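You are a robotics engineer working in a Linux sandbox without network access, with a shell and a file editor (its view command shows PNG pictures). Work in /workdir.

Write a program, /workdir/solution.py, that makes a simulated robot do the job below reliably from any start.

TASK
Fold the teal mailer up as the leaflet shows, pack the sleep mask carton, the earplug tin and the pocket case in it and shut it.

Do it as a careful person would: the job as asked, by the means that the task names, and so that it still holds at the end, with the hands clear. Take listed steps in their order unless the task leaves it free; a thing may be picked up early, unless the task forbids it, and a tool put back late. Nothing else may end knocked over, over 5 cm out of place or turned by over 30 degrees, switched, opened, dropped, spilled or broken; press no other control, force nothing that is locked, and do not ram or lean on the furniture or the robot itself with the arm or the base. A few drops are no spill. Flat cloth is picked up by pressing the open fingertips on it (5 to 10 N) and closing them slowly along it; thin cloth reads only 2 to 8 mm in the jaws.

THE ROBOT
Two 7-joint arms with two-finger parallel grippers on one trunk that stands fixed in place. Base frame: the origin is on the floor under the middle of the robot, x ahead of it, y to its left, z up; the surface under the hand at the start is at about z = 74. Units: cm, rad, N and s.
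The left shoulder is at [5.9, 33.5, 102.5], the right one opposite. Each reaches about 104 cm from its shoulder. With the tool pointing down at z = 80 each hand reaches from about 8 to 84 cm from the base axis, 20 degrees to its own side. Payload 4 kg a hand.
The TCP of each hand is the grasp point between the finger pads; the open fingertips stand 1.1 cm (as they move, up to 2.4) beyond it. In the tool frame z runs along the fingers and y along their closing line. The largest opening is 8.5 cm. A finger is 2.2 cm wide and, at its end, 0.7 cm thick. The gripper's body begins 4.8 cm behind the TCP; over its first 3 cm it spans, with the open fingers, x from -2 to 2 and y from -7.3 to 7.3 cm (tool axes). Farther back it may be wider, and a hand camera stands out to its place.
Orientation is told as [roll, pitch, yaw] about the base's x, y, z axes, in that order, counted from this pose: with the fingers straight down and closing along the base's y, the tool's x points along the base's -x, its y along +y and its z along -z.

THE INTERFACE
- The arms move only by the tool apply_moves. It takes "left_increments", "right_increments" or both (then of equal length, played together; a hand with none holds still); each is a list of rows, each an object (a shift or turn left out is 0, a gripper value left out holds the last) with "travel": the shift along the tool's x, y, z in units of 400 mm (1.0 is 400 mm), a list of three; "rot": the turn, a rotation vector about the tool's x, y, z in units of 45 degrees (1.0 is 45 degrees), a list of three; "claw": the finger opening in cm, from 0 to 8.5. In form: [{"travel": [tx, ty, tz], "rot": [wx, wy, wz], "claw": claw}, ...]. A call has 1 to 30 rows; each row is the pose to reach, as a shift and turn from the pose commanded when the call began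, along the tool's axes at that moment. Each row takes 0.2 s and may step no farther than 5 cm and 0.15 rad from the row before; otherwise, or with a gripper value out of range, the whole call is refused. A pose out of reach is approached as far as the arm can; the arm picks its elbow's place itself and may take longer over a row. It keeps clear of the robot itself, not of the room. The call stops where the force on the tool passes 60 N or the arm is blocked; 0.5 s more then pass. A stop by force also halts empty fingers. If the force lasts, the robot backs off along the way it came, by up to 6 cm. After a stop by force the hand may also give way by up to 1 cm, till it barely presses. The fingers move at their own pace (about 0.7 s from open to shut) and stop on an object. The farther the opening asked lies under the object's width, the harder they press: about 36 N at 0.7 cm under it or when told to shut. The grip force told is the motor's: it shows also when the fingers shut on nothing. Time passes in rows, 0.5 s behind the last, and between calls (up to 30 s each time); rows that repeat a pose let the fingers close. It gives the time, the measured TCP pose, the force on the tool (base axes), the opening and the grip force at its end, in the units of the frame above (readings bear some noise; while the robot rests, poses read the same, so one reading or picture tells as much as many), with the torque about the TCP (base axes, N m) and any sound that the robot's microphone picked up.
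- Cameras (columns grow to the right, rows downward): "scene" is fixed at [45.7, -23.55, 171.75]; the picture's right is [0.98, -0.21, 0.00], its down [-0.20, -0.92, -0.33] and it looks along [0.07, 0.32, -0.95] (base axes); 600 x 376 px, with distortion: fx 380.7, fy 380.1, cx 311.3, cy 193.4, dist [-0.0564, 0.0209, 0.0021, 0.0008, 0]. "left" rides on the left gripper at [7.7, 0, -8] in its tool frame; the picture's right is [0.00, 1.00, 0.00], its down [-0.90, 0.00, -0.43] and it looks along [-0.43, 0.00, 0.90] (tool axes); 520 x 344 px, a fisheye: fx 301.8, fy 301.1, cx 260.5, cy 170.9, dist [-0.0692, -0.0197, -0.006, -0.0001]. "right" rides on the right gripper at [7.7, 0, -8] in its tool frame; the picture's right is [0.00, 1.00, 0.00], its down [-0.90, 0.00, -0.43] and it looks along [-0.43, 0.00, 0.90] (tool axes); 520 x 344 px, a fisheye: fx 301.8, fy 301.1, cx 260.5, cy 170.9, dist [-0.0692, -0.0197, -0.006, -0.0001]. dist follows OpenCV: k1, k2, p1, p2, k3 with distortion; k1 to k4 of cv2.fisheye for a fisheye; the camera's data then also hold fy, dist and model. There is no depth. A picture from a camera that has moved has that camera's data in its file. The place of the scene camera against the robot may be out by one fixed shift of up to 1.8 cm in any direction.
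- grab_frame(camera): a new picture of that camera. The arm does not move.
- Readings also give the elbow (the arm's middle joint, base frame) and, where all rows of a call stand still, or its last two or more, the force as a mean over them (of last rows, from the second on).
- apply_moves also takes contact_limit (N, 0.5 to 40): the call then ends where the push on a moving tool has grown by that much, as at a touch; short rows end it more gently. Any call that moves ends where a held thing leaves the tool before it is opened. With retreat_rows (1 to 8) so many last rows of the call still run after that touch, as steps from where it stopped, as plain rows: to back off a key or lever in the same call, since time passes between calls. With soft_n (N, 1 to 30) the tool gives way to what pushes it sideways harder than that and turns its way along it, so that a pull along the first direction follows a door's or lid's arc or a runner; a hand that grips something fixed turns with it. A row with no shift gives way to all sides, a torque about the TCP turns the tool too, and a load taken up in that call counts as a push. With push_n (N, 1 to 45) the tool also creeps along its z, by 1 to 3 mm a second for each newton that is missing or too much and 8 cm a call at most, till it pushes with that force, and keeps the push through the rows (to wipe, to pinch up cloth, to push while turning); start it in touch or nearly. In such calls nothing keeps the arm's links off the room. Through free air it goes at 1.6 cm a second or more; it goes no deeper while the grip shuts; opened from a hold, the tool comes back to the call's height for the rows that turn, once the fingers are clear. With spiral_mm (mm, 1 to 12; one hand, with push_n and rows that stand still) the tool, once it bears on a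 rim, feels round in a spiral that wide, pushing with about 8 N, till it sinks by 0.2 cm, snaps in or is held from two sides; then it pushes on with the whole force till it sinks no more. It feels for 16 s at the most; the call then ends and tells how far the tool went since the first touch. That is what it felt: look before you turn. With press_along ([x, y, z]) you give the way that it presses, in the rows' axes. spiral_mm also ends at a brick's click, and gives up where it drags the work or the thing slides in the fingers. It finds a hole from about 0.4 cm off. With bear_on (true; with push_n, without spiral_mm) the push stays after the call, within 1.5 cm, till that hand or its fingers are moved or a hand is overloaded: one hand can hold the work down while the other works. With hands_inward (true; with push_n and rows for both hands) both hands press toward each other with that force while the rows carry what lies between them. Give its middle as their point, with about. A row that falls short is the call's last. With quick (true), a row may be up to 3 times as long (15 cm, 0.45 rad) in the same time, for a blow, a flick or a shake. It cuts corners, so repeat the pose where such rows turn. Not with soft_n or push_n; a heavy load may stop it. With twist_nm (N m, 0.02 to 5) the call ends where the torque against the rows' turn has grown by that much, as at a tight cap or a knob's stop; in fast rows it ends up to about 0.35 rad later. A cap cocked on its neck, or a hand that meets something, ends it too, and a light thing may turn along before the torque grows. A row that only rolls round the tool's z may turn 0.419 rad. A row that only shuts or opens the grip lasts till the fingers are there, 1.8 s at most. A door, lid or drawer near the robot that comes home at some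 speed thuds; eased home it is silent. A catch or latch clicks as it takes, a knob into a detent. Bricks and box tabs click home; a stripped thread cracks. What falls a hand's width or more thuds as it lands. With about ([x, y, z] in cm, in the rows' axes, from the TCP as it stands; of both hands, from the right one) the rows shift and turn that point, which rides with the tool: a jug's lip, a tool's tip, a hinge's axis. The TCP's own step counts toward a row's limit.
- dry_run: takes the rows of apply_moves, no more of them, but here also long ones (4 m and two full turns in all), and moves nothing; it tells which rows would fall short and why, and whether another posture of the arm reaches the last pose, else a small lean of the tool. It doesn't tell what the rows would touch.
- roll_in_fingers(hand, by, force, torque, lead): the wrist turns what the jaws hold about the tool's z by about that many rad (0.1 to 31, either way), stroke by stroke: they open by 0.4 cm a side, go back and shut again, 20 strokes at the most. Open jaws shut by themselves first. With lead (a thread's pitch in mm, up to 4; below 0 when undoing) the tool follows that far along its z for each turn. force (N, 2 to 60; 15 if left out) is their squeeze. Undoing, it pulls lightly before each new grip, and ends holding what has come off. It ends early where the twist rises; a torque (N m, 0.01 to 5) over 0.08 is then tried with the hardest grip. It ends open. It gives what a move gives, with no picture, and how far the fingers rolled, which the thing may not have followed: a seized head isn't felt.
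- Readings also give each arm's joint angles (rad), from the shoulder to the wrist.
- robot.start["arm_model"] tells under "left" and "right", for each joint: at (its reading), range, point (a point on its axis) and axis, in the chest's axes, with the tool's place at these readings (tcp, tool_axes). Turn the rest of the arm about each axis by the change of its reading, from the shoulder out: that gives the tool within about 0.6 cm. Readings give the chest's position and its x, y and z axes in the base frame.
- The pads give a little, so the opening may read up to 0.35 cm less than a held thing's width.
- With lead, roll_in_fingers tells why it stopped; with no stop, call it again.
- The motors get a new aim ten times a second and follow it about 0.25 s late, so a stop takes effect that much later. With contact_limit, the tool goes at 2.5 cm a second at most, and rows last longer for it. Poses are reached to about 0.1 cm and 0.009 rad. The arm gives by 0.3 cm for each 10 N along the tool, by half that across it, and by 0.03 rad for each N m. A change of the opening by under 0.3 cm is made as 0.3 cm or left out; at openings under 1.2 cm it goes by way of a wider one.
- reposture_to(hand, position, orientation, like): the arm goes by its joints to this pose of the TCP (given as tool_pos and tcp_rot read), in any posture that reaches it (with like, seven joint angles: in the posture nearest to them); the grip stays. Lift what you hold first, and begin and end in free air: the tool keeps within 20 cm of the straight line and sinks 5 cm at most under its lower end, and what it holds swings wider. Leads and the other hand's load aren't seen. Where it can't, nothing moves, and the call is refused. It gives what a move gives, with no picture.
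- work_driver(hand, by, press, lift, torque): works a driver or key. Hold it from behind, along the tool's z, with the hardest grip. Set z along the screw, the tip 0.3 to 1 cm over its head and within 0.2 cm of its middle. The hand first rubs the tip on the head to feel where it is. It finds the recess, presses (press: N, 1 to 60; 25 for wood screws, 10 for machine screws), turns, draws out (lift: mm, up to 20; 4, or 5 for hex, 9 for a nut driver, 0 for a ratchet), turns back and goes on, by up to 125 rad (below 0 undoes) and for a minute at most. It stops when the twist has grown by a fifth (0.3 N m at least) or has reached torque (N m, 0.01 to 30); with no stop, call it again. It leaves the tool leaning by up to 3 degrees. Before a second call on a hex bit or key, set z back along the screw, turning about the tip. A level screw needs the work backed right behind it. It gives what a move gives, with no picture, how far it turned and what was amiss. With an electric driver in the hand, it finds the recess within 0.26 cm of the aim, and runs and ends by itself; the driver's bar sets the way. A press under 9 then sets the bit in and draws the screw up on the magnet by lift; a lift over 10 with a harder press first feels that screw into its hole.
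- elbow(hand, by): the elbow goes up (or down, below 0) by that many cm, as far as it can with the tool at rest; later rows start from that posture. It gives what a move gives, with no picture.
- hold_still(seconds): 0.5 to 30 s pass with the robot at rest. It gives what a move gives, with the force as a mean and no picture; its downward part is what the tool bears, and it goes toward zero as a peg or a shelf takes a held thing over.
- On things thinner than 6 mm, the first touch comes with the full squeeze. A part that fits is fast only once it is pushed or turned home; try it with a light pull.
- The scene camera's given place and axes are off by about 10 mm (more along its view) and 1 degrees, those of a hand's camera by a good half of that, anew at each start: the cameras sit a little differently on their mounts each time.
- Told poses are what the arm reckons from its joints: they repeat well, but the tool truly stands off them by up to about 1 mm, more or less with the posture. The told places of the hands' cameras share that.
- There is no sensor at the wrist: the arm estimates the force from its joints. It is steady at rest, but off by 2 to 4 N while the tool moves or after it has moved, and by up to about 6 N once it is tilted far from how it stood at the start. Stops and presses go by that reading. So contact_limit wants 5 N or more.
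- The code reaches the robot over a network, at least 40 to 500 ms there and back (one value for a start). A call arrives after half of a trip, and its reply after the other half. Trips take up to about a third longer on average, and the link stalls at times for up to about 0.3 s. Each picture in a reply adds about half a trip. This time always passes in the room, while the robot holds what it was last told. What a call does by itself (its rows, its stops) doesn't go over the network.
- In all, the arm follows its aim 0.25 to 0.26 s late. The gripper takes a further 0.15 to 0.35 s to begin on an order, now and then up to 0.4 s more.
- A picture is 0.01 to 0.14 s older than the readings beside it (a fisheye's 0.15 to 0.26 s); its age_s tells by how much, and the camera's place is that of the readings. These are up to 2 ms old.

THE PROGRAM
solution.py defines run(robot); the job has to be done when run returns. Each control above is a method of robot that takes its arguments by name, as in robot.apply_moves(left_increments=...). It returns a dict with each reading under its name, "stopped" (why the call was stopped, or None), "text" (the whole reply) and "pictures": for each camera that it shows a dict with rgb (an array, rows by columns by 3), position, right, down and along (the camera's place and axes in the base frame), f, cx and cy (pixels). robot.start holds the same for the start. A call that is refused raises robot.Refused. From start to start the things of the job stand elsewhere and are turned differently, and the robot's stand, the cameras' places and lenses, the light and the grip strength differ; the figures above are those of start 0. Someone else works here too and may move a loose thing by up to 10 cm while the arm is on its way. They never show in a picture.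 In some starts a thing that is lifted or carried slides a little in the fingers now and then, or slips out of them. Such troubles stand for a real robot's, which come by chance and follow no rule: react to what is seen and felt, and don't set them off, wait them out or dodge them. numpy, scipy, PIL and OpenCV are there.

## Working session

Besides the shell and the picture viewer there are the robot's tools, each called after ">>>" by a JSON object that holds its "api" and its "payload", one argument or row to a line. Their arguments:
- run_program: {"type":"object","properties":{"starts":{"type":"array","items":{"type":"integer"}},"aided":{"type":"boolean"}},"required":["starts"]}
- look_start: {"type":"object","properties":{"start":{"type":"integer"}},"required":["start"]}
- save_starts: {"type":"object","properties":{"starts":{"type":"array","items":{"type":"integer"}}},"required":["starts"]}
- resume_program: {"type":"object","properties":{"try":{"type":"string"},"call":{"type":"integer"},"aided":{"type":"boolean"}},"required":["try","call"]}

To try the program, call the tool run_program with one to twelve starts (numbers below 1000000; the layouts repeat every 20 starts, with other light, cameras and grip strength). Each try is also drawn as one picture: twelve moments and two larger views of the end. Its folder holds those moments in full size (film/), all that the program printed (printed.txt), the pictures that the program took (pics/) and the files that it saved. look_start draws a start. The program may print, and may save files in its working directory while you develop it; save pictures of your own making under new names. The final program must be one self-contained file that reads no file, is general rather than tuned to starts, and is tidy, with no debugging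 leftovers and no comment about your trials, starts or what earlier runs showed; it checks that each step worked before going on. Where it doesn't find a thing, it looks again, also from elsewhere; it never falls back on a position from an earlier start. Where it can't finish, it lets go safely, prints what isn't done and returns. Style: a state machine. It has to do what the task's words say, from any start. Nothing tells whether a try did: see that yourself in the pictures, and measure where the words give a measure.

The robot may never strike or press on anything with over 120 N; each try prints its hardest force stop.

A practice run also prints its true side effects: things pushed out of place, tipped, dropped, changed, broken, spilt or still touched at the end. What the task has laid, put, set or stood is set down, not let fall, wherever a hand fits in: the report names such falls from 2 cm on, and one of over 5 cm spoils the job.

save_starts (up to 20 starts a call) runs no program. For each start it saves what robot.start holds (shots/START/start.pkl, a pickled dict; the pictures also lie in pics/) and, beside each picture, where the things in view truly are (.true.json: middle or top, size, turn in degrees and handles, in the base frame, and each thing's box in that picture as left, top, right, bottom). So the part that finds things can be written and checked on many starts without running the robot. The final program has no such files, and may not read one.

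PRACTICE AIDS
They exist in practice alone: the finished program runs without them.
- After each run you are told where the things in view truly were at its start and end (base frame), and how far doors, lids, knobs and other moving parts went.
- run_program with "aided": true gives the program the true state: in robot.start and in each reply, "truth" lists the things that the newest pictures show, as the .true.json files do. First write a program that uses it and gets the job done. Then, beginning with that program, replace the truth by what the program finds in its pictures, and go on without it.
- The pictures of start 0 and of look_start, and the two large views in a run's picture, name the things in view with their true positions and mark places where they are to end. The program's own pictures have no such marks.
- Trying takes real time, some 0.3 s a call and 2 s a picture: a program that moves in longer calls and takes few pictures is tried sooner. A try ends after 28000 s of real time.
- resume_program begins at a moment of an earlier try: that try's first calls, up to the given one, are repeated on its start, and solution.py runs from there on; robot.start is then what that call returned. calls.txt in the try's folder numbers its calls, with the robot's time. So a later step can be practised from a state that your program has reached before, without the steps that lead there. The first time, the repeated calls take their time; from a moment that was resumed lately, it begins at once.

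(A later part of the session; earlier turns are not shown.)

```bash
cd /workdir && cat src/e_moves.py src/z_run.py
```

```text
# ---------------------------------------------------------------- hand poses in the mailer's frame

LID_RAISED = 47                      # the back wall's angle when the lid first rests on the right hand


def hinged(angle, along, under=0.0):
    """(outward, up) from a crease to a point `along` a panel raised by `angle` and `under` its outer face."""
    c, s = cos_sin(angle)
    return along * c + under * s, along * s - under * c


def sweep(start, end, step=8.0):
    """Evenly spaced values or tuples from start to end."""
    return np.linspace(start, end, 1 + max(1, int(np.ceil(np.max(np.abs(np.subtract(end, start))) / step))))


def open_tips(opening, x=0.0, y=0.0):
    return x, y, tip_length(max(opening, 1.0))


def view(side, target, twist, distance, ahead=0.0, left=0.0):
    """The hand's camera looks at a point of the room from that distance."""
    def make(more_ahead, more_left):
        R = tool(twist, ahead + more_ahead, left + more_left)
        return Pose(target - R @ (distance * unit((-0.23, 0, 1)) + vec(7.7, 0, -8)), R, 8.5)

    return within_reach(side, target, make)


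def on_front_edge(frame, first, second, lean=0.0):
    """The two open fingertips in front of the front wall's crease, each at its (outward, up)."""
    a, b = vec(-HALF_U - first[0], -4.6, first[1]), vec(-HALF_U - second[0], 4.6, second[1])
    y, x = unit(b - a), -vec(cos_sin(lean)[0], 0, cos_sin(lean)[1])
    x = unit(x - y * (x @ y))
    return frame.pose((a + b) / 2, np.c_[x, y, np.cross(x, y)], 8.5, open_tips(8.5, -1.1))


def on_front_wall(frame, side, angle=90.0, along=3.0, claw=None, forward=0.0):
    """The jaws astride the front wall, which stands at that angle."""
    def pose(lean, angle=90.0, along=3.0, forward=0.0):
        (out, up), (twist, v) = hinged(angle, along), (270, 3.3) if side == LEFT else (-90, -2.5)
        return frame.pose((-HALF_U - out - forward, v, CARD / 2 + up), turn("y", angle - 90) @ tool(twist, 0, lean), claw)

    return pose(roomy_lean(pose) if side == LEFT else -38, angle, along, forward)


def under_lid(frame, v, above=0.0):
    """The shut right hand, from the right, low enough to get under the lid and high enough to pass over the tray."""
    return frame.pose((12.5, v, 4.2 + above), tool(-75, 0, -70), 0)


def behind_back_wall(frame, angle, v=-5.0):
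    """The shut right hand, from the right, flat on the outer face of the lid and, past upright, of the back wall."""
    out, up = hinged(angle, np.interp(angle, (60, 95, 125), (11.5, 9.0, 5.8)), np.interp(angle, (95, 157), (1.2, 0.9)))
    R = tool(0, np.interp(angle, (LID_RAISED, 85, 125, 157), (8, 20, 20, 5)),
             -np.interp(angle, (LID_RAISED, 95, 135), (80, 68, 35)))
    return frame.pose((HALF_U + out, v, CARD / 2 + up), turn("y", max(0, 90 - angle)) @ R, 0)


def behind_flap(frame, side, end, crease, along, angle, lean, swing, gap=0.0):
    """The shut hand, from its side, on the outer face of an ear or wing whose upright crease is at (u, v, z)."""
    c, s = cos_sin(angle)
    out, inward = hinged(angle, along, CARD / 2 + 0.6 * abs(c) + 0.45 * abs(s) + gap)
    R = turn("z", side * np.interp(angle, (70, 150), (0, swing))) @ tool(110 if side == LEFT else -90, 0, lean * side)
    return frame.pose((end * (crease[0] - inward), side * (crease[1] + out), crease[2]), R, 0)


def under_side_flap(frame, side, angle):
    """The inner finger's back carries the free edge of a side flap, which is raised by that angle.

    The left hand is rolled while it leans, or its elbow would swing out to the room's wall.
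    """
    lean, opening = np.interp(angle, (24, 62), (52, 0)), np.interp(angle, (45, 70), (0, 5))
    twist = np.interp(angle, (24, 42, 60), (60, 30, 0)) if side == LEFT else 0.0
    (out, up), (c, s) = hinged(angle, 13.17, CARD / 2), cos_sin(twist)
    back = (opening / 2 + 0.9) * c + 1.1 * s
    return frame.pose((0, side * (HALF_V + out), CARD / 2 + up), tool(twist, 0, lean * side), opening,
                      (back * s, -side * back * c, tip_length(max(opening, 1.0)) - np.interp(angle, (45, 70), (2.7, 2.3))))


def rolling(frame, side, v, z):
    """The tip of the inner finger at (v, z), the jaws 5 cm open."""
    return frame.pose((0, side * v, z), tool(0), 5, open_tips(5, 0, -side * 2.85))


def astride_roll(frame, side, opening, z, roll=0.0):
    """The jaws astride a side wall, the outer finger on its outer face."""
    return frame.pose((0, side * (HALF_V + CARD / 2 - max(opening, 0.9) / 2), z), tool(0, 0, side * roll), opening,
                      open_tips(opening))


def on_back_ear(frame, side, back, above=0.0, claw=None):
    """The jaws astride a folded back ear, the back wall standing at that angle."""
    swing = turn("y", 90 - back)
    R = swing @ tool(0, -20)
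    return frame.pose(vec(HALF_U, side * 8.65, CARD / 2) + swing @ vec(-2.9, 0, 3.0) - above * R[:, 2], R, claw)


def on_lid_edge(frame, side, back, claw):
    """The jaws astride the upright lid, near its top corner on that side."""
    R = tool(90 * side, 0, 25 * side)
    return frame.pose(vec(HALF_U, side * 5.3, 16.1) - back * R[:, 2], R, claw)


def lid_and_tuck(lid, tuck):
    """In (u, z): the tuck's crease, and the directions and outer normals of the lid and the tuck."""
    def direction(angle):
        c, s = cos_sin(angle)
        return vec(-s, c), vec(c, s)

    return vec(HALF_U, RIM) + LID * direction(lid)[0], direction(lid), direction(lid + tuck)


def on_tuck(frame, lid, tuck, v=-5.2, claw=None):
    """The level right hand pinches the tuck from the right."""
    crease, _, (along, _) = lid_and_tuck(lid, tuck)
    (u, z), x = crease + 4.3 * along, -vec(along[0], 0, along[1])
    return frame.pose((u, v, z), np.c_[x, np.cross((0, 1, 0), x), (0, 1, 0)], claw)


def spanning(frame, first, second):
    """The right hand's fingertips at two points (u, z), from the first toward the second."""
    opening, way = min(8.5, np.linalg.norm(second - first)), unit(second - first)
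    u, z = first + way * opening / 2
    R = turn("y", -np.degrees(np.arctan2(way[1], way[0]))) @ tool(-90, 0, -20)
    return frame.pose((u, 2.5, z), R, opening, open_tips(opening, -1.1))


def cage(frame, lid, tuck, along, gap=0.0):
    """One fingertip on the outer face of the tuck, `along` it, the other on that of the lid."""
    crease, (lid_way, lid_out), (tuck_way, tuck_out) = lid_and_tuck(lid, tuck)
    return spanning(frame, crease + along * tuck_way + (CARD / 2 + gap) * tuck_out,
                    crease - 3.3 * lid_way + (CARD / 2 + gap + np.interp(tuck, (95, 112), (0.3, 0.1))) * lid_out)


def on_lid(frame, lid, height=0.0):
    """The rear fingertip on the lid, the other out in front of the box."""
    crease, (way, out), _ = lid_and_tuck(lid, 0)
    point = crease - 3.3 * way + CARD / 2 * out + (0, height)
    return spanning(frame, point + (-6, 0.3), point)


def on_thing(frame, name, point, claw=None):
    """The right hand's jaws on a thing whose foot is at that point. The tin goes near the lid, so the hand leans off it."""
    lean = 15 if name == "tin" else 3
    return frame.pose(np.add(point, (0, 0, 0.4 + 1.1 * cos_sin(lean)[1])), tool(0, -lean), claw,
                      open_tips(THINGS[name].grip))


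def run(robot):
    Job(robot).run()
```

```bash
cd /workdir && cat src/f_job.py
```

```text
# ---------------------------------------------------------------- the state machine

SIDE_LEAN = {LEFT: 45, RIGHT: 64}    # the left elbow has to keep off the room's wall
PACKED_AT = {"carton": (0.5, CARD), "tin": (2.4, CARD + THICK), "case": (-2.3, CARD + THICK)}    # u and foot


def both(name):
    return [(name, side) for side in HAND]


def ears(side):
    return [("back ear", side), ("front ear", side)]


def roll(side):
    return [("outer", side), ("strip", side), ("inner", side)]


class Job:
    """Each state does one step and checks it. After trouble the hands let go, look again and repeat the state."""

    STATES = [                       # the step, what it acts on, and the creases that it moves
        ("survey", (), []),
        ("find_tray", (), []),
        ("square_up", (), []),
        ("raise_front_wall", (), ["front"] + both("front ear")),
        ("raise_back_wall", (), ["back", "front"]),
        ("crease_back_wall", (), ["back"] + both("back ear")),
        ("fold_ears", (LEFT,), ["front", "back"] + ears(LEFT)),
        ("fold_ears", (RIGHT,), ["front", "back"] + ears(RIGHT)),
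        ("roll_side", (RIGHT,), roll(RIGHT) + ["front", "back"]),
        ("roll_side", (LEFT,), roll(LEFT)),
        *[("pack", (name,), []) for name in THINGS],
        ("fold_wing", (LEFT,), ["lid", ("wing", LEFT)]),
        ("fold_wing", (RIGHT,), ["lid", ("wing", RIGHT)]),
        ("shut_lid", (), ["lid", "tuck"]),
    ]
    TRIES = 5

    def __init__(self, robot):
        self.robot, self.arms = robot, Arms(robot)
        self.errors = {side: np.zeros(6) for side in HAND}
        self.box, self.edge, self.tray, self.places = flat_blank(), None, None, {}
        self.before, self.state, self.tries = self.box, 0, 0

    def run(self):
        while self.state < len(self.STATES):
            try:
                self.step(*self.STATES[self.state])
                self.state, self.tries, self.arms.clicks = self.state + 1, 0, 0
            except (Trouble, self.robot.Refused) as trouble:
                print(f"{self.STATES[self.state][0]}: {trouble}")
                self.arms.let_go()
                self.tries += 1
                if self.tries == self.TRIES:
                    print("Not done:", ", ".join(name for name, _, _ in self.STATES[self.state:]))
                    return
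        print("The mailer is folded, packed and shut.")

    def step(self, name, subject, creases):
        self.arms.start_afresh(*HAND)
        if self.tries and self.tray is not None:
            self.look({crease: 100 for crease in creases}, aheads=(8, -16))
        self.before = dict(self.box)
        getattr(self, name)(*subject)

    # ------------------------------------------------------------ looking

    @property
    def frame(self):
        return Frame(self.box["x"], self.box["y"], self.box["yaw"])

    def shoot(self, side):
        reply = self.arms.listen(self.robot.grab_frame(camera=HAND[side]))
        return Picture(side, reply["pictures"][HAND[side]], self.errors[side])

    def look(self, spans=None, sides=HAND, target=(2, 0, 5), aheads=(-16,)):
        """Photograph the mailer with the free hands and measure its place and the angles in `spans`."""
        arms, pictures = self.arms, []
        for ahead in aheads:
            arms.play({side: arms.way_home(side)[:not pictures]
                       + [view(side, self.frame.world(target), 75 * side, 34, ahead, 34 * side)] for side in sides})
            pictures += [self.shoot(side) for side in sides]
        self.measure(pictures, spans or {})

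    def measure(self, pictures, spans):
        box, support = fit_mailer(pictures, self.box, self.before, spans)
        if support < 0.45:
            raise Trouble("the mailer does not look as expected")
        self.box = box
        return support

    def expect(self, crease, least):
        if self.box[crease] < least:
            raise Trouble(f"{crease} stands at only {self.box[crease]:.0f} degrees")

    def locate(self, near):
        """Photograph a spot on the table from three sides. Returns the names of the loose things found round it."""
        arms, pictures = self.arms, []
        arms.move(RIGHT, arms.way_home(RIGHT)[0])
        for twist, ahead, left in ((-170, 0, 0), (-90, 0, 20), (-10, -12, 0)):
            arms.move(RIGHT, view(RIGHT, vec(*near[:2], TABLE + 2), twist, 35, ahead, left))
            pictures.append(self.shoot(RIGHT))
        found = {name: find_thing(pictures, name, near, 18) for name in (THINGS if self.tray is None else self.places)}
        self.places.update({name: place for name, place in found.items() if place})
        return {name for name in found if found[name]}

    def search(self, name):
        """Look for a thing where it was last seen, then all over the right half of the table."""
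        spots = [self.places[name]] if name in self.places else []
        for spot in spots + [(self.edge + x, y) for y in (-18, 0, -34) for x in (24, 10, 38)]:
            if name in self.locate(spot) or name in self.places and self.in_box(name):
                return
        raise Trouble(f"the {name} is not in sight")

    def in_box(self, name):
        u, v, _ = self.frame.local((*self.places[name][:2], 0))
        return abs(u) < HALF_U - 1 and abs(v) < HALF_V - 2

    # ------------------------------------------------------------ where the mailer has room

    def clear_of_tray(self, x, y, yaw):
        """The pose, moved to the left as far as the low parts of the mailer need to pass the tray."""
        placed = place_panels({**self.box, "x": x, "y": y, "yaw": yaw})
        card = np.vstack([SAMPLES[name][0] @ R.T + t for name, (R, t) in placed.items()])
        gaps = self.tray[:, None] - card[card[:, 2] < TABLE + 3, :2]
        return vec(x, y + np.max(gaps[abs(gaps[..., 0]) < 1.0, 1] + 1.0, initial=0.0), yaw)

    def route(self, x, y=14.0, count=12):
        """Poses from where the mailer lies to its working place at that x, square to the robot."""
        start = vec(self.box["x"], self.box["y"], wrap(self.box["yaw"]))
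        return np.array([start] + [self.clear_of_tray(*pose)
                                   for pose in np.linspace(start, self.clear_of_tray(x, y, 0.0), count)[1:]])

    def box_route(self, y):
        """The route to that y, or as near as the tray allows, at a distance where both arms work freely."""
        return self.route(max(45.0, self.edge + 15), y)

    # ------------------------------------------------------------ moves that several states share

    def press(self, side, point, R, depth, claw=0, slide=0.0):
        """Come down on a flat panel and hold it to the table."""
        at = open_tips(claw)
        low = vec(*point, CARD + 1.1 * abs(R[2, 0]) + (claw / 2 + 0.45) * abs(R[2, 1]))
        self.arms.move(side, self.frame.pose(low + 9 * UP, R, claw, at), self.frame.pose(low + UP, R, claw, at))
        self.arms.move(side, self.frame.pose(low, R, claw, at),
                       self.frame.pose(low + (slide, 0, -depth), R, claw, at), step=0.5)
        if self.arms.force(side)[2] < 8:
            raise Trouble("the hand does not bear on the card")

    def unpress(self, side):
        self.arms.move(side, self.arms.shift(side, 2.5 * UP), step=0.7)

    def pinch(self, side):
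        self.arms.grip(side, 0)
        if not self.arms.pinches(side):
            raise Trouble("no card between the jaws")

    def take_front_wall(self, side):
        """Pinch the front wall and hold it upright."""
        forward = 3.5 * cos_sin(self.box["front"])[0]
        self.arms.move(side, *[on_front_wall(self.frame, side, 90, z, 6, forward) for z in (19, 4)],
                       on_front_wall(self.frame, side, claw=6))
        self.pinch(side)
        self.box["front"] = 90

    def leave_front_wall(self, side):
        self.arms.grip(side, 4)
        self.arms.move(side, on_front_wall(self.frame, side, along=13))
        self.box["front"] = 89 if self.box["outer", RIGHT] > 80 else 84

    def draw_along(self, side, route):
        """Take the mailer by its front wall, draw it over the table and keep hold of it."""
        self.take_front_wall(side)
        self.arms.move(side, *[on_front_wall(Frame(*pose), side) for pose in route[1:]], step=1.5)
        self.box.update(zip(POSE_KEYS, route[-1]))

    def move_along(self, route):
        """Bring the mailer to the end of a route, unless it is near enough already."""
        if np.any(abs(route[-1] - route[0]) > (3, 2, 8)):
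            self.draw_along(RIGHT, route)
            self.leave_front_wall(RIGHT)
            self.look()
            self.arms.rest(*HAND)

    def fold_flap(self, side, end, crease, along, start, most, swing, hold, sag=0.0):
        """Push an ear or a wing round its upright crease, so far and for so long that it springs back to square.

        `sag` tells how far outside the crease's place the flap begins, as its wall leans outward.
        """
        def pose(angle, gap=0.0, by=(0, 0, 0)):
            p, R, claw = behind_flap(self.frame, side, end, crease, along, angle, SIDE_LEAN[side], swing, gap)
            return Pose(p + self.frame.axes @ np.add(by, (end * np.interp(angle, (50, 130), (sag, 0)), 0, 0)), R, claw)

        start = min(start, 0)
        self.arms.move(side, pose(start, 1.8, (0, 3 * side, 7)), pose(start, 1.8, (0, 3 * side, 1)), pose(start, 1.8),
                       *map(pose, sweep(start, most, 12)), step=3)
        if hold + self.tries:
            self.arms.wait(hold + self.tries)
        self.arms.move(side, *map(pose, sweep(most - 15, 50, 20)), pose(50, 0, (0, 3 * side, 4)))

    # ------------------------------------------------------------ states: getting ready

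    def survey(self):
        """Find the mailer, learn from it how the hand cameras truly sit, and find the table's edge."""
        arms, offset = self.arms, 4 * self.tries * (-1) ** self.tries
        arms.play({side: [Pose(vec(33 + abs(offset), 24 * side + 4 + offset, 110), tool(10 * side), 8.5)] for side in HAND})
        pictures = [self.shoot(side) for side in HAND]
        self.box = find_mailer(pictures)
        for side in HAND:
            arms.rest(-side)
            for twist, ahead in ((10, 0), (90, 0), (175, -5)):
                arms.move(side, view(side, self.frame.world((5, 0, 0)), twist * side, 38, ahead))
                pictures.append(self.shoot(side))
        self.box, support = fit_edges(pictures, self.box, {"x": 3, "y": 3, "yaw": 5}, self.errors, (16, 12, 8, 5, 3, 3))
        self.edge = find_table_edge(pictures)
        if support < 0.7 or self.edge is None:
            self.errors = {side: np.zeros(6) for side in HAND}
            raise Trouble("the pictures do not agree")

    def find_tray(self):
        """Find the three things and from them the tray, which the mailer has to keep off."""
        self.search("tin")
        self.locate(self.places["tin"])
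        for name in THINGS:
            if name not in self.places:
                self.search(name)
        self.tray = tray_outline(self.places)

    def square_up(self):
        """Slide the flat blank, under a fingertip of each hand, until its lid points away from the robot."""
        arms = self.arms
        for _ in range(10):
            self.look(target=(5, 0, 0))
            route = self.route(self.edge + 15.3)
            change = route - route[0]
            if np.all(abs(change[-1]) < (0.8, 1.2, 4)):
                return
            route = route[0] + 1.15 * change[np.all(abs(change) < (12, 12, 36), axis=1)]
            corners = [vec(8.5 * a, 10.8 * b, 0) for a in (1, -1) for b in (1, -1)]
            corner = max(corners, key=lambda c: (turn("z", route[:, 2].mean()) @ c)[1])

            def tips(poses, z):
                def tip(side, place):
                    return within_reach(side, place, lambda ahead, left: Frame().pose(
                        place - TABLE * UP, tool(45 * side, ahead, left), 0))

                return {side: [tip(side, Frame(*pose).world(side * corner + z * UP)) for pose in poses] for side in HAND}

            arms.play(tips(route[:1], 9))
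            arms.play(tips(route[:1], 1.2))
            arms.play(tips(route[:1], -0.2), step=0.4)
            arms.play(tips(route, -0.2), step=1.0)
            arms.play(tips(route[-1:], 2), step=0.7)
            self.box.update(zip(POSE_KEYS, route[0] + 0.85 * (route[-1] - route[0])))
        raise Trouble("the blank does not follow the fingers")

    # ------------------------------------------------------------ states: folding

    def raise_front_wall(self):
        """The left hand pins the floor; the right one works its fingertips under the front wall and lifts it."""
        arms = self.arms
        if self.box["front"] > 50:
            return
        if self.tries:
            self.square_up()
        arms.play({LEFT: [self.frame.pose((6, 5, 20), tool(180, 28, 28), 0)], RIGHT: arms.way_home(RIGHT)})
        arms.swing_elbow(LEFT, [-0.5, 1.05, -0.45, 1.1, 0.2, 1.9, 0.1])
        self.press(LEFT, (3.2, 2), tool(180, 32, 28), 1.4, slide=-0.7)
        arms.move(RIGHT, view(RIGHT, self.frame.world((-8, 0, 0)), -20, 27, 0, -20))
        self.measure([self.shoot(RIGHT)], {})
        frame, edge = self.frame, 6.25
        arms.move(RIGHT, *[on_front_edge(frame, (edge + 1, z), (edge + 1.5, z)) for z in (9, 0.5)])
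        arms.move(RIGHT, on_front_edge(frame, (edge + 1, -0.25), (edge + 1.5, -0.25)), step=0.3)
        z, r = frame.local(arms.point(RIGHT, open_tips(8.5, -1.1)))[2] - 0.03, edge - 0.6
        arms.move(RIGHT, on_front_edge(frame, (edge + 1, z), (edge + 1.5, z)),
                  on_front_edge(frame, (r, z - 0.1), (r + 0.5, z)), step=0.4)
        arms.move(RIGHT, on_front_edge(frame, (r - 0.1, z + 1), (r + 0.5, z)),
                  on_front_edge(frame, (r + 0.5, z + 1), (r - 0.1, z)),
                  on_front_edge(frame, (r + 0.4, z + 0.6), (r - 0.2, z + 0.6)), pace=0.04)

        def carrying(angle):
            c, s = cos_sin(angle)
            tip = (np.interp(angle, (60, 90), (r, 5.0)) * c,
                   np.interp(angle, (60, 90), (edge, 5.2)) * s - np.interp(angle, (22, 60, 90), (1.1, 1.2, 0)))
            return on_front_edge(frame, tip, tip, np.interp(angle, (15, 70), (0, 10)))

        arms.move(RIGHT, *map(carrying, sweep(22, 158, 10)), step=0.8)
        arms.wait(25)
        arms.move(RIGHT, *map(carrying, sweep(150, 90, 15)))
        arms.move(RIGHT, *[on_front_edge(frame, tip, tip, 10) for tip in ((3, 6), (edge, 8))], step=2)
        arms.move(RIGHT, frame.pose((-8, -18, 18), tool(-20, 0, -20), 8.5))
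        self.unpress(LEFT)
        arms.start_afresh(*HAND)
        self.box.update({"front": 85, ("front ear", LEFT): -30, ("front ear", RIGHT): -30})
        self.look({"front": 85, ("front ear", LEFT): 30, ("front ear", RIGHT): 30})
        self.expect("front", 50)

    def raise_back_wall(self):
        """Lift the blank by its front wall so that a finger gets under the lid, and fold the back wall upright."""
< truncated lines 301-319 >
..._RAISED, 97, 4)])
        arms.wait(8 + 4 * self.tries)
        self.peek("up")
        arms.move(RIGHT, *[behind_back_wall(frame, a) for a in sweep(90, LID_RAISED)], behind_back_wall(frame, LID_RAISED, -19))
        self.unpress(LEFT)
        self.box.update(front=84, back=47)
        self.look({"front": 15, "back": 47})
        self.expect("back", 40)

    def crease_back_wall(self):
        """The left hand pins the side flap; the right one folds the back wall far over, so that it stays up."""
        self.raise_back_wall()
        arms, frame = self.arms, self.frame
        arms.move(LEFT, frame.pose((0, 18.5, 16), tool(270, 0, 15)))
        self.press(LEFT, (0, 18.5), tool(270, 0, 15), 1.1, claw=8)
        arms.move(RIGHT, under_lid(frame, -19, 12), under_lid(frame, -19))
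        arms.move(RIGHT, under_lid(frame, -9), *[behind_back_wall(frame, a) for a in sweep(LID_RAISED, 178, 6)], step=1.5)
        arms.move(RIGHT, *[behind_back_wall(frame, a) for a in sweep(170, 60, 10)], behind_back_wall(frame, 60, -19), step=2)
        self.unpress(LEFT)
        self.box.update({"front": 80, "back": 75, ("back ear", LEFT): -14, ("back ear", RIGHT): -14})
        self.look({"front": 20, "back": 50, "lid": 10, ("back ear", LEFT): 20, ("back ear", RIGHT): 20})
        self.expect("back", 58)

    def fold_ears(self, side):
        """One hand holds the front wall upright while the other folds the two ears on its side."""
        back_ear, front_ear = ears(side)
        self.draw_along(-side, self.box_route(14.0))
        self.look({"back": 10}, [side])
        self.arms.move(side, self.frame.pose((3, 15 * side, 22), tool(90 * side, 0, 35 * side), 0))
        if self.box[back_ear] < 80:
            self.fold_flap(side, 1, (HALF_U + 0.3, EAR_V, 2.6), 3.8, self.box[back_ear], 168, 57 - 0.6 * SIDE_LEAN[side], 15,
                           2.6 / np.tan(np.radians(self.box["back"])) - 0.3)
        if self.box[front_ear] < 80:
            self.fold_flap(side, -1, (HALF_U, EAR_V, 3.0), 3.6, self.box[front_ear], 162, 0, 15)
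        self.leave_front_wall(-side)
        self.box.update({back_ear: 90, front_ear: 90})
        self.look({"back": 12, "front": 10, back_ear: 110, front_ear: 110}, aheads=(8, -16))
        for ear in ears(side):
            self.expect(ear, 80)

    def lift_side_flap(self, side):
        """The holding hand tips the box, so that the other gets under the flat side flap and can raise it."""
        arms, frame, holder = self.arms, self.frame, -side
        down, under = arms.goal[holder], under_side_flap(frame, side, 24)
        pivot = frame.world((0, holder * HALF_V, 0))
        tipped = [Pose(pivot + R @ (down.p - pivot), R @ down.R, None)
                  for R in (turn(frame.axes[:, 0], side * angle) for angle in sweep(0, 18, 3))]
        outside = under._replace(p=under.p - 3.9 * under.R[:, 2])
        arms.move(side, outside._replace(p=outside.p + 13 * UP), outside)
        arms.move(holder, *tipped)
        arms.move(side, under, step=1.5)
        arms.move(holder, *tipped[::-1])
        for stretch in ((24, 34), (34, 48), (48, 64), (64, 82)):
            arms.move(side, *[under_side_flap(frame, side, a) for a in sweep(*stretch, 4)[1:]], step=1, pace=0.06)

    def lock_side(self, side):
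        """Squeeze the inner wall against the outer one until its tabs click into the floor's slots.

        Tabs that are squeezed past the slots drop in when the jaws ease. While the back wall leans, its ear holds
        the first roll up, so the left hand draws that wall in step by step.
        """
        arms, frame = self.arms, self.frame
        arms.move(side, rolling(frame, side, 4.7, 5), rolling(frame, side, 4.7, 3.5), step=1)
        for opening, z in ((4.6, 1.6), (3.8, 1.0), (3.0, 0.8), (2.3, 0.8), (1.7, 0.8), (1.3, 0.8)):
            arms.move(side, astride_roll(frame, side, opening, z), step=0.5)
        for opening, back in ((0.95, 91), (0.6, 93), (0.6, 95), (0.3, 97), (0, 97)):
            arms.move(side, astride_roll(frame, side, opening, 0.7))
            if side == RIGHT:
                arms.move(LEFT, on_back_ear(frame, LEFT, back))
            arms.wait(3)
            if arms.opening(side) < 0.75:
                raise Trouble("the side wall is not between the jaws")
            if opening < 0.9 and arms.opening(side) < 1.1:
                arms.move(side, arms.shift(side, -UP), step=0.3)
                arms.wait(4)
                self.peek("pressed")
                if not arms.clicks:
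                    arms.grip(side, 1.3)
                    self.peek("eased")
                arms.move(side, arms.shift(side, UP))
            if arms.clicks:
                break
        else:
            raise Trouble("the tabs do not click home")
        if side == RIGHT:
            arms.move(LEFT, on_back_ear(frame, LEFT, 91))
        arms.grip(side, 3)
        arms.move(side, arms.shift(side, 8 * UP))
        arms.move(side, frame.pose((0, side * 8.2, 8), tool(0), 0))
        arms.move(side, frame.pose((0, side * 8.2, 4.8), tool(0)), step=0.3)
        self.unpress(side)

    def roll_side(self, side):
        """Raise a side flap, roll it over the two ears and lock it. For the first side, hold the back wall upright."""
        arms, holder = self.arms, -side
        self.draw_along(holder, self.box_route(14.0 if side == RIGHT else 10.0))
        self.look({"back": 10}, [side])
        frame = self.frame
        if self.box["outer", side] < 35:
            self.lift_side_flap(side)
        else:
            arms.move(side, rolling(frame, side, 17, 22), rolling(frame, side, 17, 8), under_side_flap(frame, side, 82), step=2)
        arms.move(side, *[rolling(frame, side, *tip) for tip in ((8.2, 10.6), (6.5, 9.8), (5.2, 8.4), (4.7, 6.4))], step=1)
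        self.peek("half")
        if side == RIGHT:
            self.leave_front_wall(holder)
            arms.start_afresh(holder)
            arms.move(holder, *[on_back_ear(frame, holder, self.box["back"], above, 4) for above in (11, 5, 0)])
            self.pinch(holder)
            arms.move(holder, *[on_back_ear(frame, holder, a) for a in sweep(self.box["back"], 95, 4)])
            self.peek("upright")
        self.box.update(zip(roll(side) + ears(side), (90, 93, 86, 90, 90)))
        self.lock_side(side)
        arms.grip(holder, 4)
        arms.move(holder, arms.shift(holder, -10 * arms.goal[holder].R[:, 2]))
        self.box.update(front=89, back=89)
        self.look({("outer", side): 20, "lid": 10})
        self.expect(("outer", side), 82)

    # ------------------------------------------------------------ states: packing

    def carry(self, name, *poses, **options):
        """Move the right hand with a thing in its jaws. If it is lost, remember where."""
        arms = self.arms
        why = arms.move(RIGHT, *poses, carrying=True, **options)
        if abs(arms.opening(RIGHT) + 0.1 - THINGS[name].grip) > 0.45 or "left the tool" in (why or ""):
            self.places[name] = Place(*arms.point(RIGHT)[:2], self.places[name].yaw, TRAY_FLOOR + THICK)
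            raise Trouble(f"the {name} is not in the jaws")
        return why

    def pick(self, name):
        """Hover over a thing until a picture shows it right between the jaws, then take it."""
        arms, width, frame = self.arms, THINGS[name].grip, grasp_frame(name, self.places)
        arms.move(RIGHT, on_thing(frame, name, (0, 0, 24), 8.5))
        for _ in range(5):
            arms.move(RIGHT, on_thing(frame, name, (0, 0, 10)))
            picture, place, aimed = self.shoot(RIGHT), self.places[name], frame
            place = find_thing([picture], name, place, 4, place.top) or find_thing([picture], name, place, 12, place.top)
            self.places[name] = place or self.places[name]
            frame = grasp_frame(name, self.places)
            if np.linalg.norm(frame.origin - aimed.origin) < 0.6 and abs(frame.yaw - aimed.yaw) < 25:
                break
        foot = np.clip(self.places[name].top - THICK - 0.2, TRAY_FLOOR - 0.1 * self.tries, 3)
        arms.move(RIGHT, on_thing(frame, name, (0, 0, 7), width + 1.1), on_thing(frame, name, (0, 0, foot + 2.3)))
        arms.move(RIGHT, on_thing(frame, name, (0, 0, foot)), step=0.5, contact_limit=9)
        if frame.local(arms.point(RIGHT, open_tips(width)))[2] > foot + 1.4:
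            raise Trouble(f"a finger has met something beside the {name}")
        arms.grip(RIGHT, width - 0.8)
        self.carry(name, on_thing(frame, name, (0, 0, 3)), step=1)
        return frame

    def pack(self, name):
        """Carry a thing round the upright lid and set it down on the box's middle line.

        The hand has room only there, so the carton goes on the floor and the other two go on top of it.
        """
        arms, (u, foot) = self.arms, PACKED_AT[name]
        arms.rest(LEFT)
        self.search(name)
        if self.in_box(name):
            del self.places[name]
            return
        self.move_along(self.box_route(np.clip(self.places[name].y + 23, self.box["y"], 26)))
        source, frame, entry = self.pick(name), self.frame, 0.0 if name == "carton" else u
        self.carry(name, on_thing(source, name, (0, 0, 8.5)),
                   *[on_thing(frame, name, (*spot, 8.5)) for spot in ((-1.5, -22), (-1.5, -10), (entry, 0))], step=3)
        self.peek("over")
        for _ in range(3):
            if name == "carton":
                frame = self.aim_carton()
            self.carry(name, *[on_thing(frame, name, point) for point in (
                (entry, 0, 8.5), (entry, 0, foot + 0.9), (u, 0, foot + 0.6), (u, 0, CARD - 0.2))], step=0.5, contact_limit=9)
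            if frame.local(arms.point(RIGHT))[2] < 5:
                break
            self.carry(name, on_thing(frame, name, (entry, 0, 8.5)))
            self.measure([self.shoot(RIGHT)], {})
            frame = self.frame
        else:
            self.carry(name, on_thing(frame, name, (-1.5, -22, 8.5)), on_thing(source, name, (0, 0, 8.5)))
            self.carry(name, on_thing(source, name, (0, 0, 0)), step=0.5, contact_limit=9)
            raise Trouble(f"the {name} does not go in")
        self.peek("down")
        arms.grip(RIGHT, THINGS[name].grip + 0.9)
        arms.move(RIGHT, arms.shift(RIGHT, 3 * UP), on_thing(frame, name, (0, 0, 14)), step=1.5)
        self.peek("inside")
        arms.move(RIGHT, on_thing(frame, name, (-3, -8, 26), 8.5))
        del self.places[name]

    def aim_carton(self):
        """The carton has little room, so see how it sits in the jaws. Returns the box's frame, shifted to suit."""
        frame, foot = self.frame, self.arms.point(RIGHT, open_tips(THINGS["carton"].grip)) - 0.45 * UP
        held = find_thing([self.shoot(RIGHT)], "carton", foot, 2.5, foot[2] - TABLE + THICK)
        slid = (vec(held.x, held.y, 0) - foot) @ frame.axes[:, 0] if held else 0.0
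        return Frame(*frame.world((-np.clip(slid, -0.8, 2.5), 0, 0))[:2], frame.yaw)

    # ------------------------------------------------------------ states: shutting

    def fold_wing(self, side):
        """One hand holds the lid's top edge while the other folds the wing on its side."""
        self.move_along(self.box_route(10.0))
        arms, frame, wing = self.arms, self.frame, ("wing", side)
        arms.move(side, frame.pose((6, 20 * side, 26), tool(90 * side, 0, 45 * side), 0))
        arms.move(-side, on_lid_edge(frame, -side, 13, 5), on_lid_edge(frame, -side, 0, 5))
        self.pinch(-side)
        self.fold_flap(side, 1, (HALF_U, LID_V, 13.0), 4.0, 0, 168, 64 - 0.6 * SIDE_LEAN[side], 0)
        arms.move(side, arms.shift(side, 8 * UP))
        arms.grip(-side, 5)
        arms.move(-side, on_lid_edge(frame, -side, 13, 5))
        self.box[wing] = 85
        self.look({wing: 85, "lid": 10})
        self.expect(wing, 78)

    def crease_tuck(self):
        """Pinch the tuck from the right, bend the lid far down and back, then the tuck."""
        arms, frame, lid, tuck = self.arms, self.frame, self.box["lid"], self.box["tuck"]
        arms.move(RIGHT, frame.pose((6, -22, 24), tool(-90, 0, -75), 4), frame.pose((6, -22, 22), tool(-180, 0, -85)),
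                  on_tuck(frame, lid, tuck, -14), on_tuck(frame, lid, tuck))
        self.pinch(RIGHT)
        self.check_hold()
        bends = ((lid, tuck), (42, 15), (80, 10), (42, 45), (42, 97), (42, 52))
        arms.move(RIGHT, *[on_tuck(frame, *b) for pair in zip(bends, bends[1:]) for b in sweep(*pair, 6)[1:]])
        arms.grip(RIGHT, 4)
        arms.move(RIGHT, on_tuck(frame, 42, 52, -18), frame.pose((-5, -18, 24), tool(-90, 0, -60), 8))
        self.box.update(lid=40, tuck=46)

    def hold_down(self):
        """The left hand, nearly level, bears on the top of the left wall, where it is clear of the lid and its wing."""
        def holding(v, z):
            return self.frame.pose((3.2, v, z), tool(180, 0, 80), 0, (0, -0.7, 2.4))

        self.arms.move(LEFT, holding(12.5, 24), holding(11, 7.6), holding(8.35, 7.4))
        self.arms.move(LEFT, holding(8.35, 5.5), step=0.4)
        self.check_hold()

    def check_hold(self):
        if self.arms.force(LEFT)[2] < 6:
            raise Trouble("the left hand does not bear on the box")

    def steer_tuck(self):
        """With a fingertip on the lid and one on the tuck, bend the tuck under and lower it behind the front wall."""
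        def follow(*bends):
            for pair in zip(bends, bends[1:]):
                arms.move(RIGHT, *[cage(frame, *bend) for bend in sweep(*pair, 3)[1:]])
                self.check_hold()
                self.peek("cage")

        arms, frame, start = self.arms, self.frame, (self.box["lid"], self.box["tuck"], 3.8)
        arms.move(RIGHT, cage(frame, *start, 3), cage(frame, *start, 0.3))
        follow(start, (58, 68, 3.8), (58, 82, 3.8), (51, 97, 3.8), (47, 112, 3.8))
        for tuck in (122, 130, 138):
            way_in = (47, 112, 3.8), (47, tuck, 3.8), (60, tuck, 3.6), (70, tuck - 9, 2.9)
            follow(*way_in)
            if np.linalg.norm(arms.force(RIGHT)) < 10:
                return
            follow(*way_in[::-1])
        raise Trouble("the tuck does not pass the front wall")

    def shut_lid(self):
        """The left hand holds the box down; the right one steers the tuck in and presses the lid home."""
        arms, frame = self.arms, self.frame
        self.hold_down()
        if self.box["tuck"] < 35:
            self.crease_tuck()
        self.peek("creased")
        self.check_hold()
        arms.move(RIGHT, frame.pose((-4, -4, 23), tool(-90, 0, -20), 8.5))
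        if self.box["lid"] < 72:
            self.steer_tuck()
        arms.move(RIGHT, on_lid(frame, 70))
        self.peek("onlid")
        arms.move(RIGHT, *[on_lid(frame, a) for a in (78, 85, 90, 93)], step=0.4)
        self.peek("shut")
        arms.move(RIGHT, on_lid(frame, 90, 8), step=0.6)
        self.unpress(LEFT)
        self.box.update(lid=90, tuck=88)
        self.look({"lid": 50})
        self.expect("lid", 83)
        arms.rest(*HAND)
```

```bash
cd /workdir && sed -n 296,325p src/f_job.py && cat dev/harness.py dev/mk dev/sum && ls; ls tries 2>/dev/null | tail -30
```

```text
        self.look({"front": 85, ("front ear", LEFT): 30, ("front ear", RIGHT): 30})
        self.expect("front", 50)

    def raise_back_wall(self):
        """Lift the blank by its front wall so that a finger gets under the lid, and fold the back wall upright."""
        self.move_along(self.route(self.edge + 15.3, np.clip(self.box["y"], 14, 28)))
        arms, frame = self.arms, self.frame
        if self.box["back"] > 40:
            return
        self.take_front_wall(LEFT)
        arms.move(RIGHT, under_lid(frame, -19, 12), under_lid(frame, -19))
        down, tilt = arms.goal[LEFT], turn(frame.axes[:, 0], -12)
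        if arms.move(LEFT, Pose(down.p + frame.axes @ vec(2.5, 0, 15.5), tilt @ down.R, None), step=2, carrying=True):
            raise Trouble("the blank slipped out of the jaws")
        self.peek("lifted")
        arms.move(RIGHT, under_lid(frame, -9), step=2)
        self.peek("entered")
        arms.play({LEFT: [down._replace(p=down.p + 6 * UP), down], RIGHT: [behind_back_wall(frame, LID_RAISED)]}, step=1.5)
        self.peek("lowered")
        self.leave_front_wall(LEFT)
        lean = roomy_lean(lambda lean: frame.pose((-0.2, 1, 0), tool(270, -8, lean)))
        self.press(LEFT, (-0.2, 1), tool(270, -8, lean), 0.8)
        self.peek("pressed")
        arms.move(RIGHT, *[behind_back_wall(frame, a) for a in sweep(LID_RAISED, 97, 4)])
        arms.wait(8 + 4 * self.tries)
        self.peek("up")
        arms.move(RIGHT, *[behind_back_wall(frame, a) for a in sweep(90, LID_RAISED)], behind_back_wall(frame, LID_RAISED, -19))
        self.unpress(LEFT)
        self.box.update(front=84, back=47)
        self.look({"front": 15, "back": 47})


import json, traceback, pickle, glob, os, time
np.set_printoptions(precision=1,suppress=True,linewidth=200)
def log(*a): open('log.txt','a').write(' '.join(str(x) for x in a)+'\n')
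KEY={'front wall':'front','back wall':'back','lid':'lid','tuck flap':'tuck'}
for _s in HAND:
    for _a,_b in (('front ear','front ear'),('back ear','back ear'),('outer wall','outer'),('wall top','strip'),('inner wall','inner'),('lid wing','wing')):
        KEY[f'{HAND[_s]} {_a}']=(_b,_s)
NM={'carton':'sleep mask carton','tin':'earplug tin','case':'pocket case'}
def ab(k): return k[:2].upper() if isinstance(k,str) else HAND[k[1]][0]+''.join(w[0] for w in k[0].split())
class Wrapped:
    def __init__(s,robot): s.r=robot; s.start=robot.start; s.Refused=robot.Refused; s.n=0; s.T={}; s.all={}; s.last=robot.start
    def __getattr__(s,name):
        def f(**kw):
            r=getattr(s.r,name)(**kw); s.n+=1; s.last=r
            if 'left_elbow' in r: open('joints.txt','a').write(' '.join(f'{v:.2f}' for v in [s.n]+[x for h in ('left','right') for k in ('tool_pos','tcp_rot','elbow','joint angles') for x in r[h+'_'+k]])+'\n')
            for t in r.get('truth') or []:
                if name=='grab_frame': s.T[t['name'].replace('teal mailer ','')]=t
            s.all.update(s.T)
            ex=[l[:200] for l in r['text'].split('\n') if not l.startswith(('left_','right_','chest','clock','left joints','right joints'))]
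            ex=[l for l in ex if name!='grab_frame' or 'heard' in l]
            if ex and (r.get('stopped') or any('heard' in l or 'far as' in l for l in ex)): log('   !',s.n,ex)
            return r
        return f
class Dev(Job):
    def true_state(s):
        T=s.robot.T; st={KEY[n]:t['now'] for n,t in T.items() if n in KEY}
        if 'teal mailer' in T: m=T['teal mailer']; st.update(x=m['centre'][0],y=m['centre'][1],yaw=wrap(m['yaw']+90))
        return st
    def hands(s):
        F=s.frame
        return ' '.join(f"|{HAND[h][0]}{F.local(s.arms.point(h))} F{(s.arms.force(h)@F.axes).round(0)} o{s.arms.opening(h):.2f}" for h in HAND if F.local(s.arms.point(h))[2]<22)
    def peek(s,tag,cams=None):
        if not PEEK or not any(s.sname.startswith(p) for p in PEEK): return
        s.robot.T={}
        for c in cams or CAMS: s.arms.listen(s.robot.grab_frame(camera=c))
        t=s.true_state(); m=s.robot.T.get('teal mailer',{}); old=getattr(s,'seen',{})
        log(f'  {s.robot.n} {tag}',s.hands(),m.get('centre'),round(t.get('yaw',0)),'t',m.get('tilt'),' '.join(f'{ab(k)}{v:.0f}' for k,v in t.items() if k not in POSE_KEYS and abs(v-old.get(k,0))>1.5),s.items() if s.sname.startswith('pack') else [(ab(KEY[n]),s.frame.local(v['centre']).round(1).tolist()) for n,v in s.robot.T.items() if KEY.get(n) in (('wing',-1),('back ear',-1),'lid')] if tag in ('lifted','entered') else '')
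        s.seen={**old,**{k:v for k,v in t.items() if abs(v-old.get(k,0))>1.5}}
    def shoot(s,side):
        p=super().shoot(side); p.n=s.robot.n; return p
    def measure(s,pictures,spans,**kw):
        prior=dict(s.box); t0=time.time(); sup=super().measure(pictures,spans,**kw); t=s.true_state()
        rec=dict(pics=[(p.n,p.side) for p in pictures],prior=prior,spans=spans,errors=dict(s.errors),truth=t,state=s.sname,fit=dict(s.box))
        pickle.dump(rec,open(f'look{s.robot.n:04d}.pkl','wb'))
        sh=sup
        keys=[k for k in t if k not in POSE_KEYS and (k in spans or abs(t[k]-s.box[k])>8)]
        log(f'  {s.robot.n} look',np.array([s.box[k] for k in POSE_KEYS]),'err',np.array([s.box[k]-t.get(k,np.nan) for k in POSE_KEYS]),f'sup {sh:.2f}',' '.join(f'{ab(k)} {s.box[k]:.0f}/{t[k]:.0f}' for k in keys))
        s.seen={**getattr(s,'seen',{}),**t}
        if TRUTH: s.box.update(t)
        s.robot.T={}
        return sup
    def look(s,*a,**k):
        s.robot.T={}; return super().look(*a,**k)
    def item_err(s,name,p):
        t=s.robot.T.get(NM[name])
        if p is None or t is None: return f'{name} {p is not None}/{t is not None}'
        return f'{name}({p.x:.1f},{p.y:.1f}) e{np.array([p.x-t["centre"][0],p.y-t["centre"][1],wrap(p.yaw-t["yaw"],THINGS[name].symmetry),p.top+TABLE-t["foot_top_z"][1]])}'
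    def locate(s,near):
        s.robot.T={}; CONTRAST.clear(); r=super().locate(near)
        log(f'  {s.robot.n} locate',*[s.item_err(n,s.places[n]) for n in THINGS if n in r],np.round(CONTRAST,2)*100); return r
    def items(s):
        return ' '.join(f'{n}{s.frame.local(t["centre"])}t{t["tilt"]}' for n in NM if (t:=s.robot.T.get(NM[n])))
    def pick(s,name):
        CONTRAST.clear(); r=super().pick(name); log(f'  {s.robot.n} picked',s.hands(),np.round(CONTRAST,2)*100); return r
    def step(s,name,subject,creases):
        s.sname=name; a=s.arms
        if 'clock' not in s.robot.last: a.note(s.robot.hold_still(seconds=0.5))
        keep={k:v for k,v in s.__dict__.items() if k not in ('robot','arms','pictures')}
        pickle.dump(dict(job=keep,arms=dict(base=a.base,goal=a.goal,clicks=a.clicks),n=s.robot.n,sig=sig(getattr(s.robot,'last',s.robot.start)),T=s.robot.all),open(f'ckpt{s.robot.n:04d}.pkl','wb'))
        log(f'{s.robot.n} == {name} {subject} try{s.tries} t={a.reply["clock"]:.0f}')
        if name==STOP: raise SystemExit
        try: return super().step(name,subject,creases)
        except (Trouble,s.robot.Refused) as e:
            log('  TROUBLE',s.robot.n,str(e)[:200],[f'{f.name}:{f.lineno}' for f in traceback.extract_tb(e.__traceback__)][2:],s.hands())
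            if HALT:
                for c in ('scene','left','right'): s.robot.grab_frame(camera=c)
                raise SystemExit
            raise
def sig(r): return (round(r['clock'],1),)+tuple(np.round(r['left_tool_pos']+r['right_tool_pos'],1))
class U(pickle.Unpickler):
    def find_class(s,m,n): return globals()[n] if n in ('Pose','Thing') else super().find_class(m,n)
_dump=pickle.dump
def plain(o):
    if isinstance(o,Pose): return ('POSE',)+tuple(o)
    if isinstance(o,Place): return ('PLACE',)+tuple(o)
    if isinstance(o,dict): return {k:plain(v) for k,v in o.items()}
    return o
def unplain(o):
    if isinstance(o,tuple) and len(o)==4 and isinstance(o[0],str) and o[0]=='POSE': return Pose(*o[1:])
    if isinstance(o,tuple) and len(o)==5 and isinstance(o[0],str) and o[0]=='PLACE': return Place(*o[1:])
    if isinstance(o,dict): return {k:unplain(v) for k,v in o.items()}
    return o
class pickle:
    import pickle as P
    dump=staticmethod(lambda o,f: _dump(plain(o),f))
    load=staticmethod(lambda f: unplain(pickle.P.load(f)))
def run(robot):
    try:
        job=Dev(Wrapped(robot))
        if robot.start['clock']>1:
            me=np.array(sig(robot.start)); best=None
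            for f in sorted(glob.glob('/workdir/runs/*/ckpt*.pkl'))[::-1][:400]:
                c=pickle.load(open(f,'rb')); d=np.abs(np.array(c['sig'])-me); d=d[1:].max()+0.02*d[0]
                if best is None or d<best[0]: best=(d,c,f)
            d,c,f=best; log('resume',f,round(d,2))
            job.__dict__.update(c['job']); job.before=dict(job.box); job.arms.__dict__.update(c['arms']); job.robot.n=c['n']; job.robot.all=c['T']
            for h in HAND:
                if np.array_equal(job.arms.base[h].p,job.arms.goal[h].p): job.arms.goal[h]=job.arms.base[h]
        job.run(); log(job.robot.n,'end',job.arms.reply['clock'])
    except SystemExit: pass
    except Exception: log(traceback.format_exc()[-900:])
#!/bin/bash
# usage: mk 'PEEK=[..]; ...'
cd /workdir; cat src/[a-f]_*.py > solution.py
echo "TRUTH=True; HALT=True; STOP=None; PEEK=[]; CAMS=('scene','left','right'); $1" >> solution.py
cat dev/harness.py >> solution.py; [ -n "$2" ] && cat $2 >> solution.py
python3 -c "import ast;ast.parse(open('solution.py').read())"
#!/usr/bin/env python3
import sys,glob,re
for d in sorted(glob.glob(f'/workdir/runs/{sys.argv[1]}*')):
    L=open(d+'/log.txt').read().split('\n'); print(d.split('/')[-1],[l for l in L if ' end ' in l or 'Error' in l][-1:])
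    for l in L:
        bad='TROUBLE' in l or 'far as' in l or 'limit at' in l or 'blocked' in l or 'thud' in l or 'Traceback' in l
        if ' look [' in l:
            e=re.search(r'err \[(.*?)\]',l).group(1).split(); e=[abs(float(x)) for x in e]
            bad=e[0]>0.45 or e[1]>0.45 or e[2]>1.6 or float(re.search(r'sup ([\d.]+)',l).group(1))<0.6
            bad|=any(abs(int(a)-int(b))>7 for a,b in re.findall(r' (-?\d+)/(-?\d+)',l))
        if bad: print('   ',l.strip()[:230])
dev
pics
runs
shots
solution.py
src
start0
tmp
```

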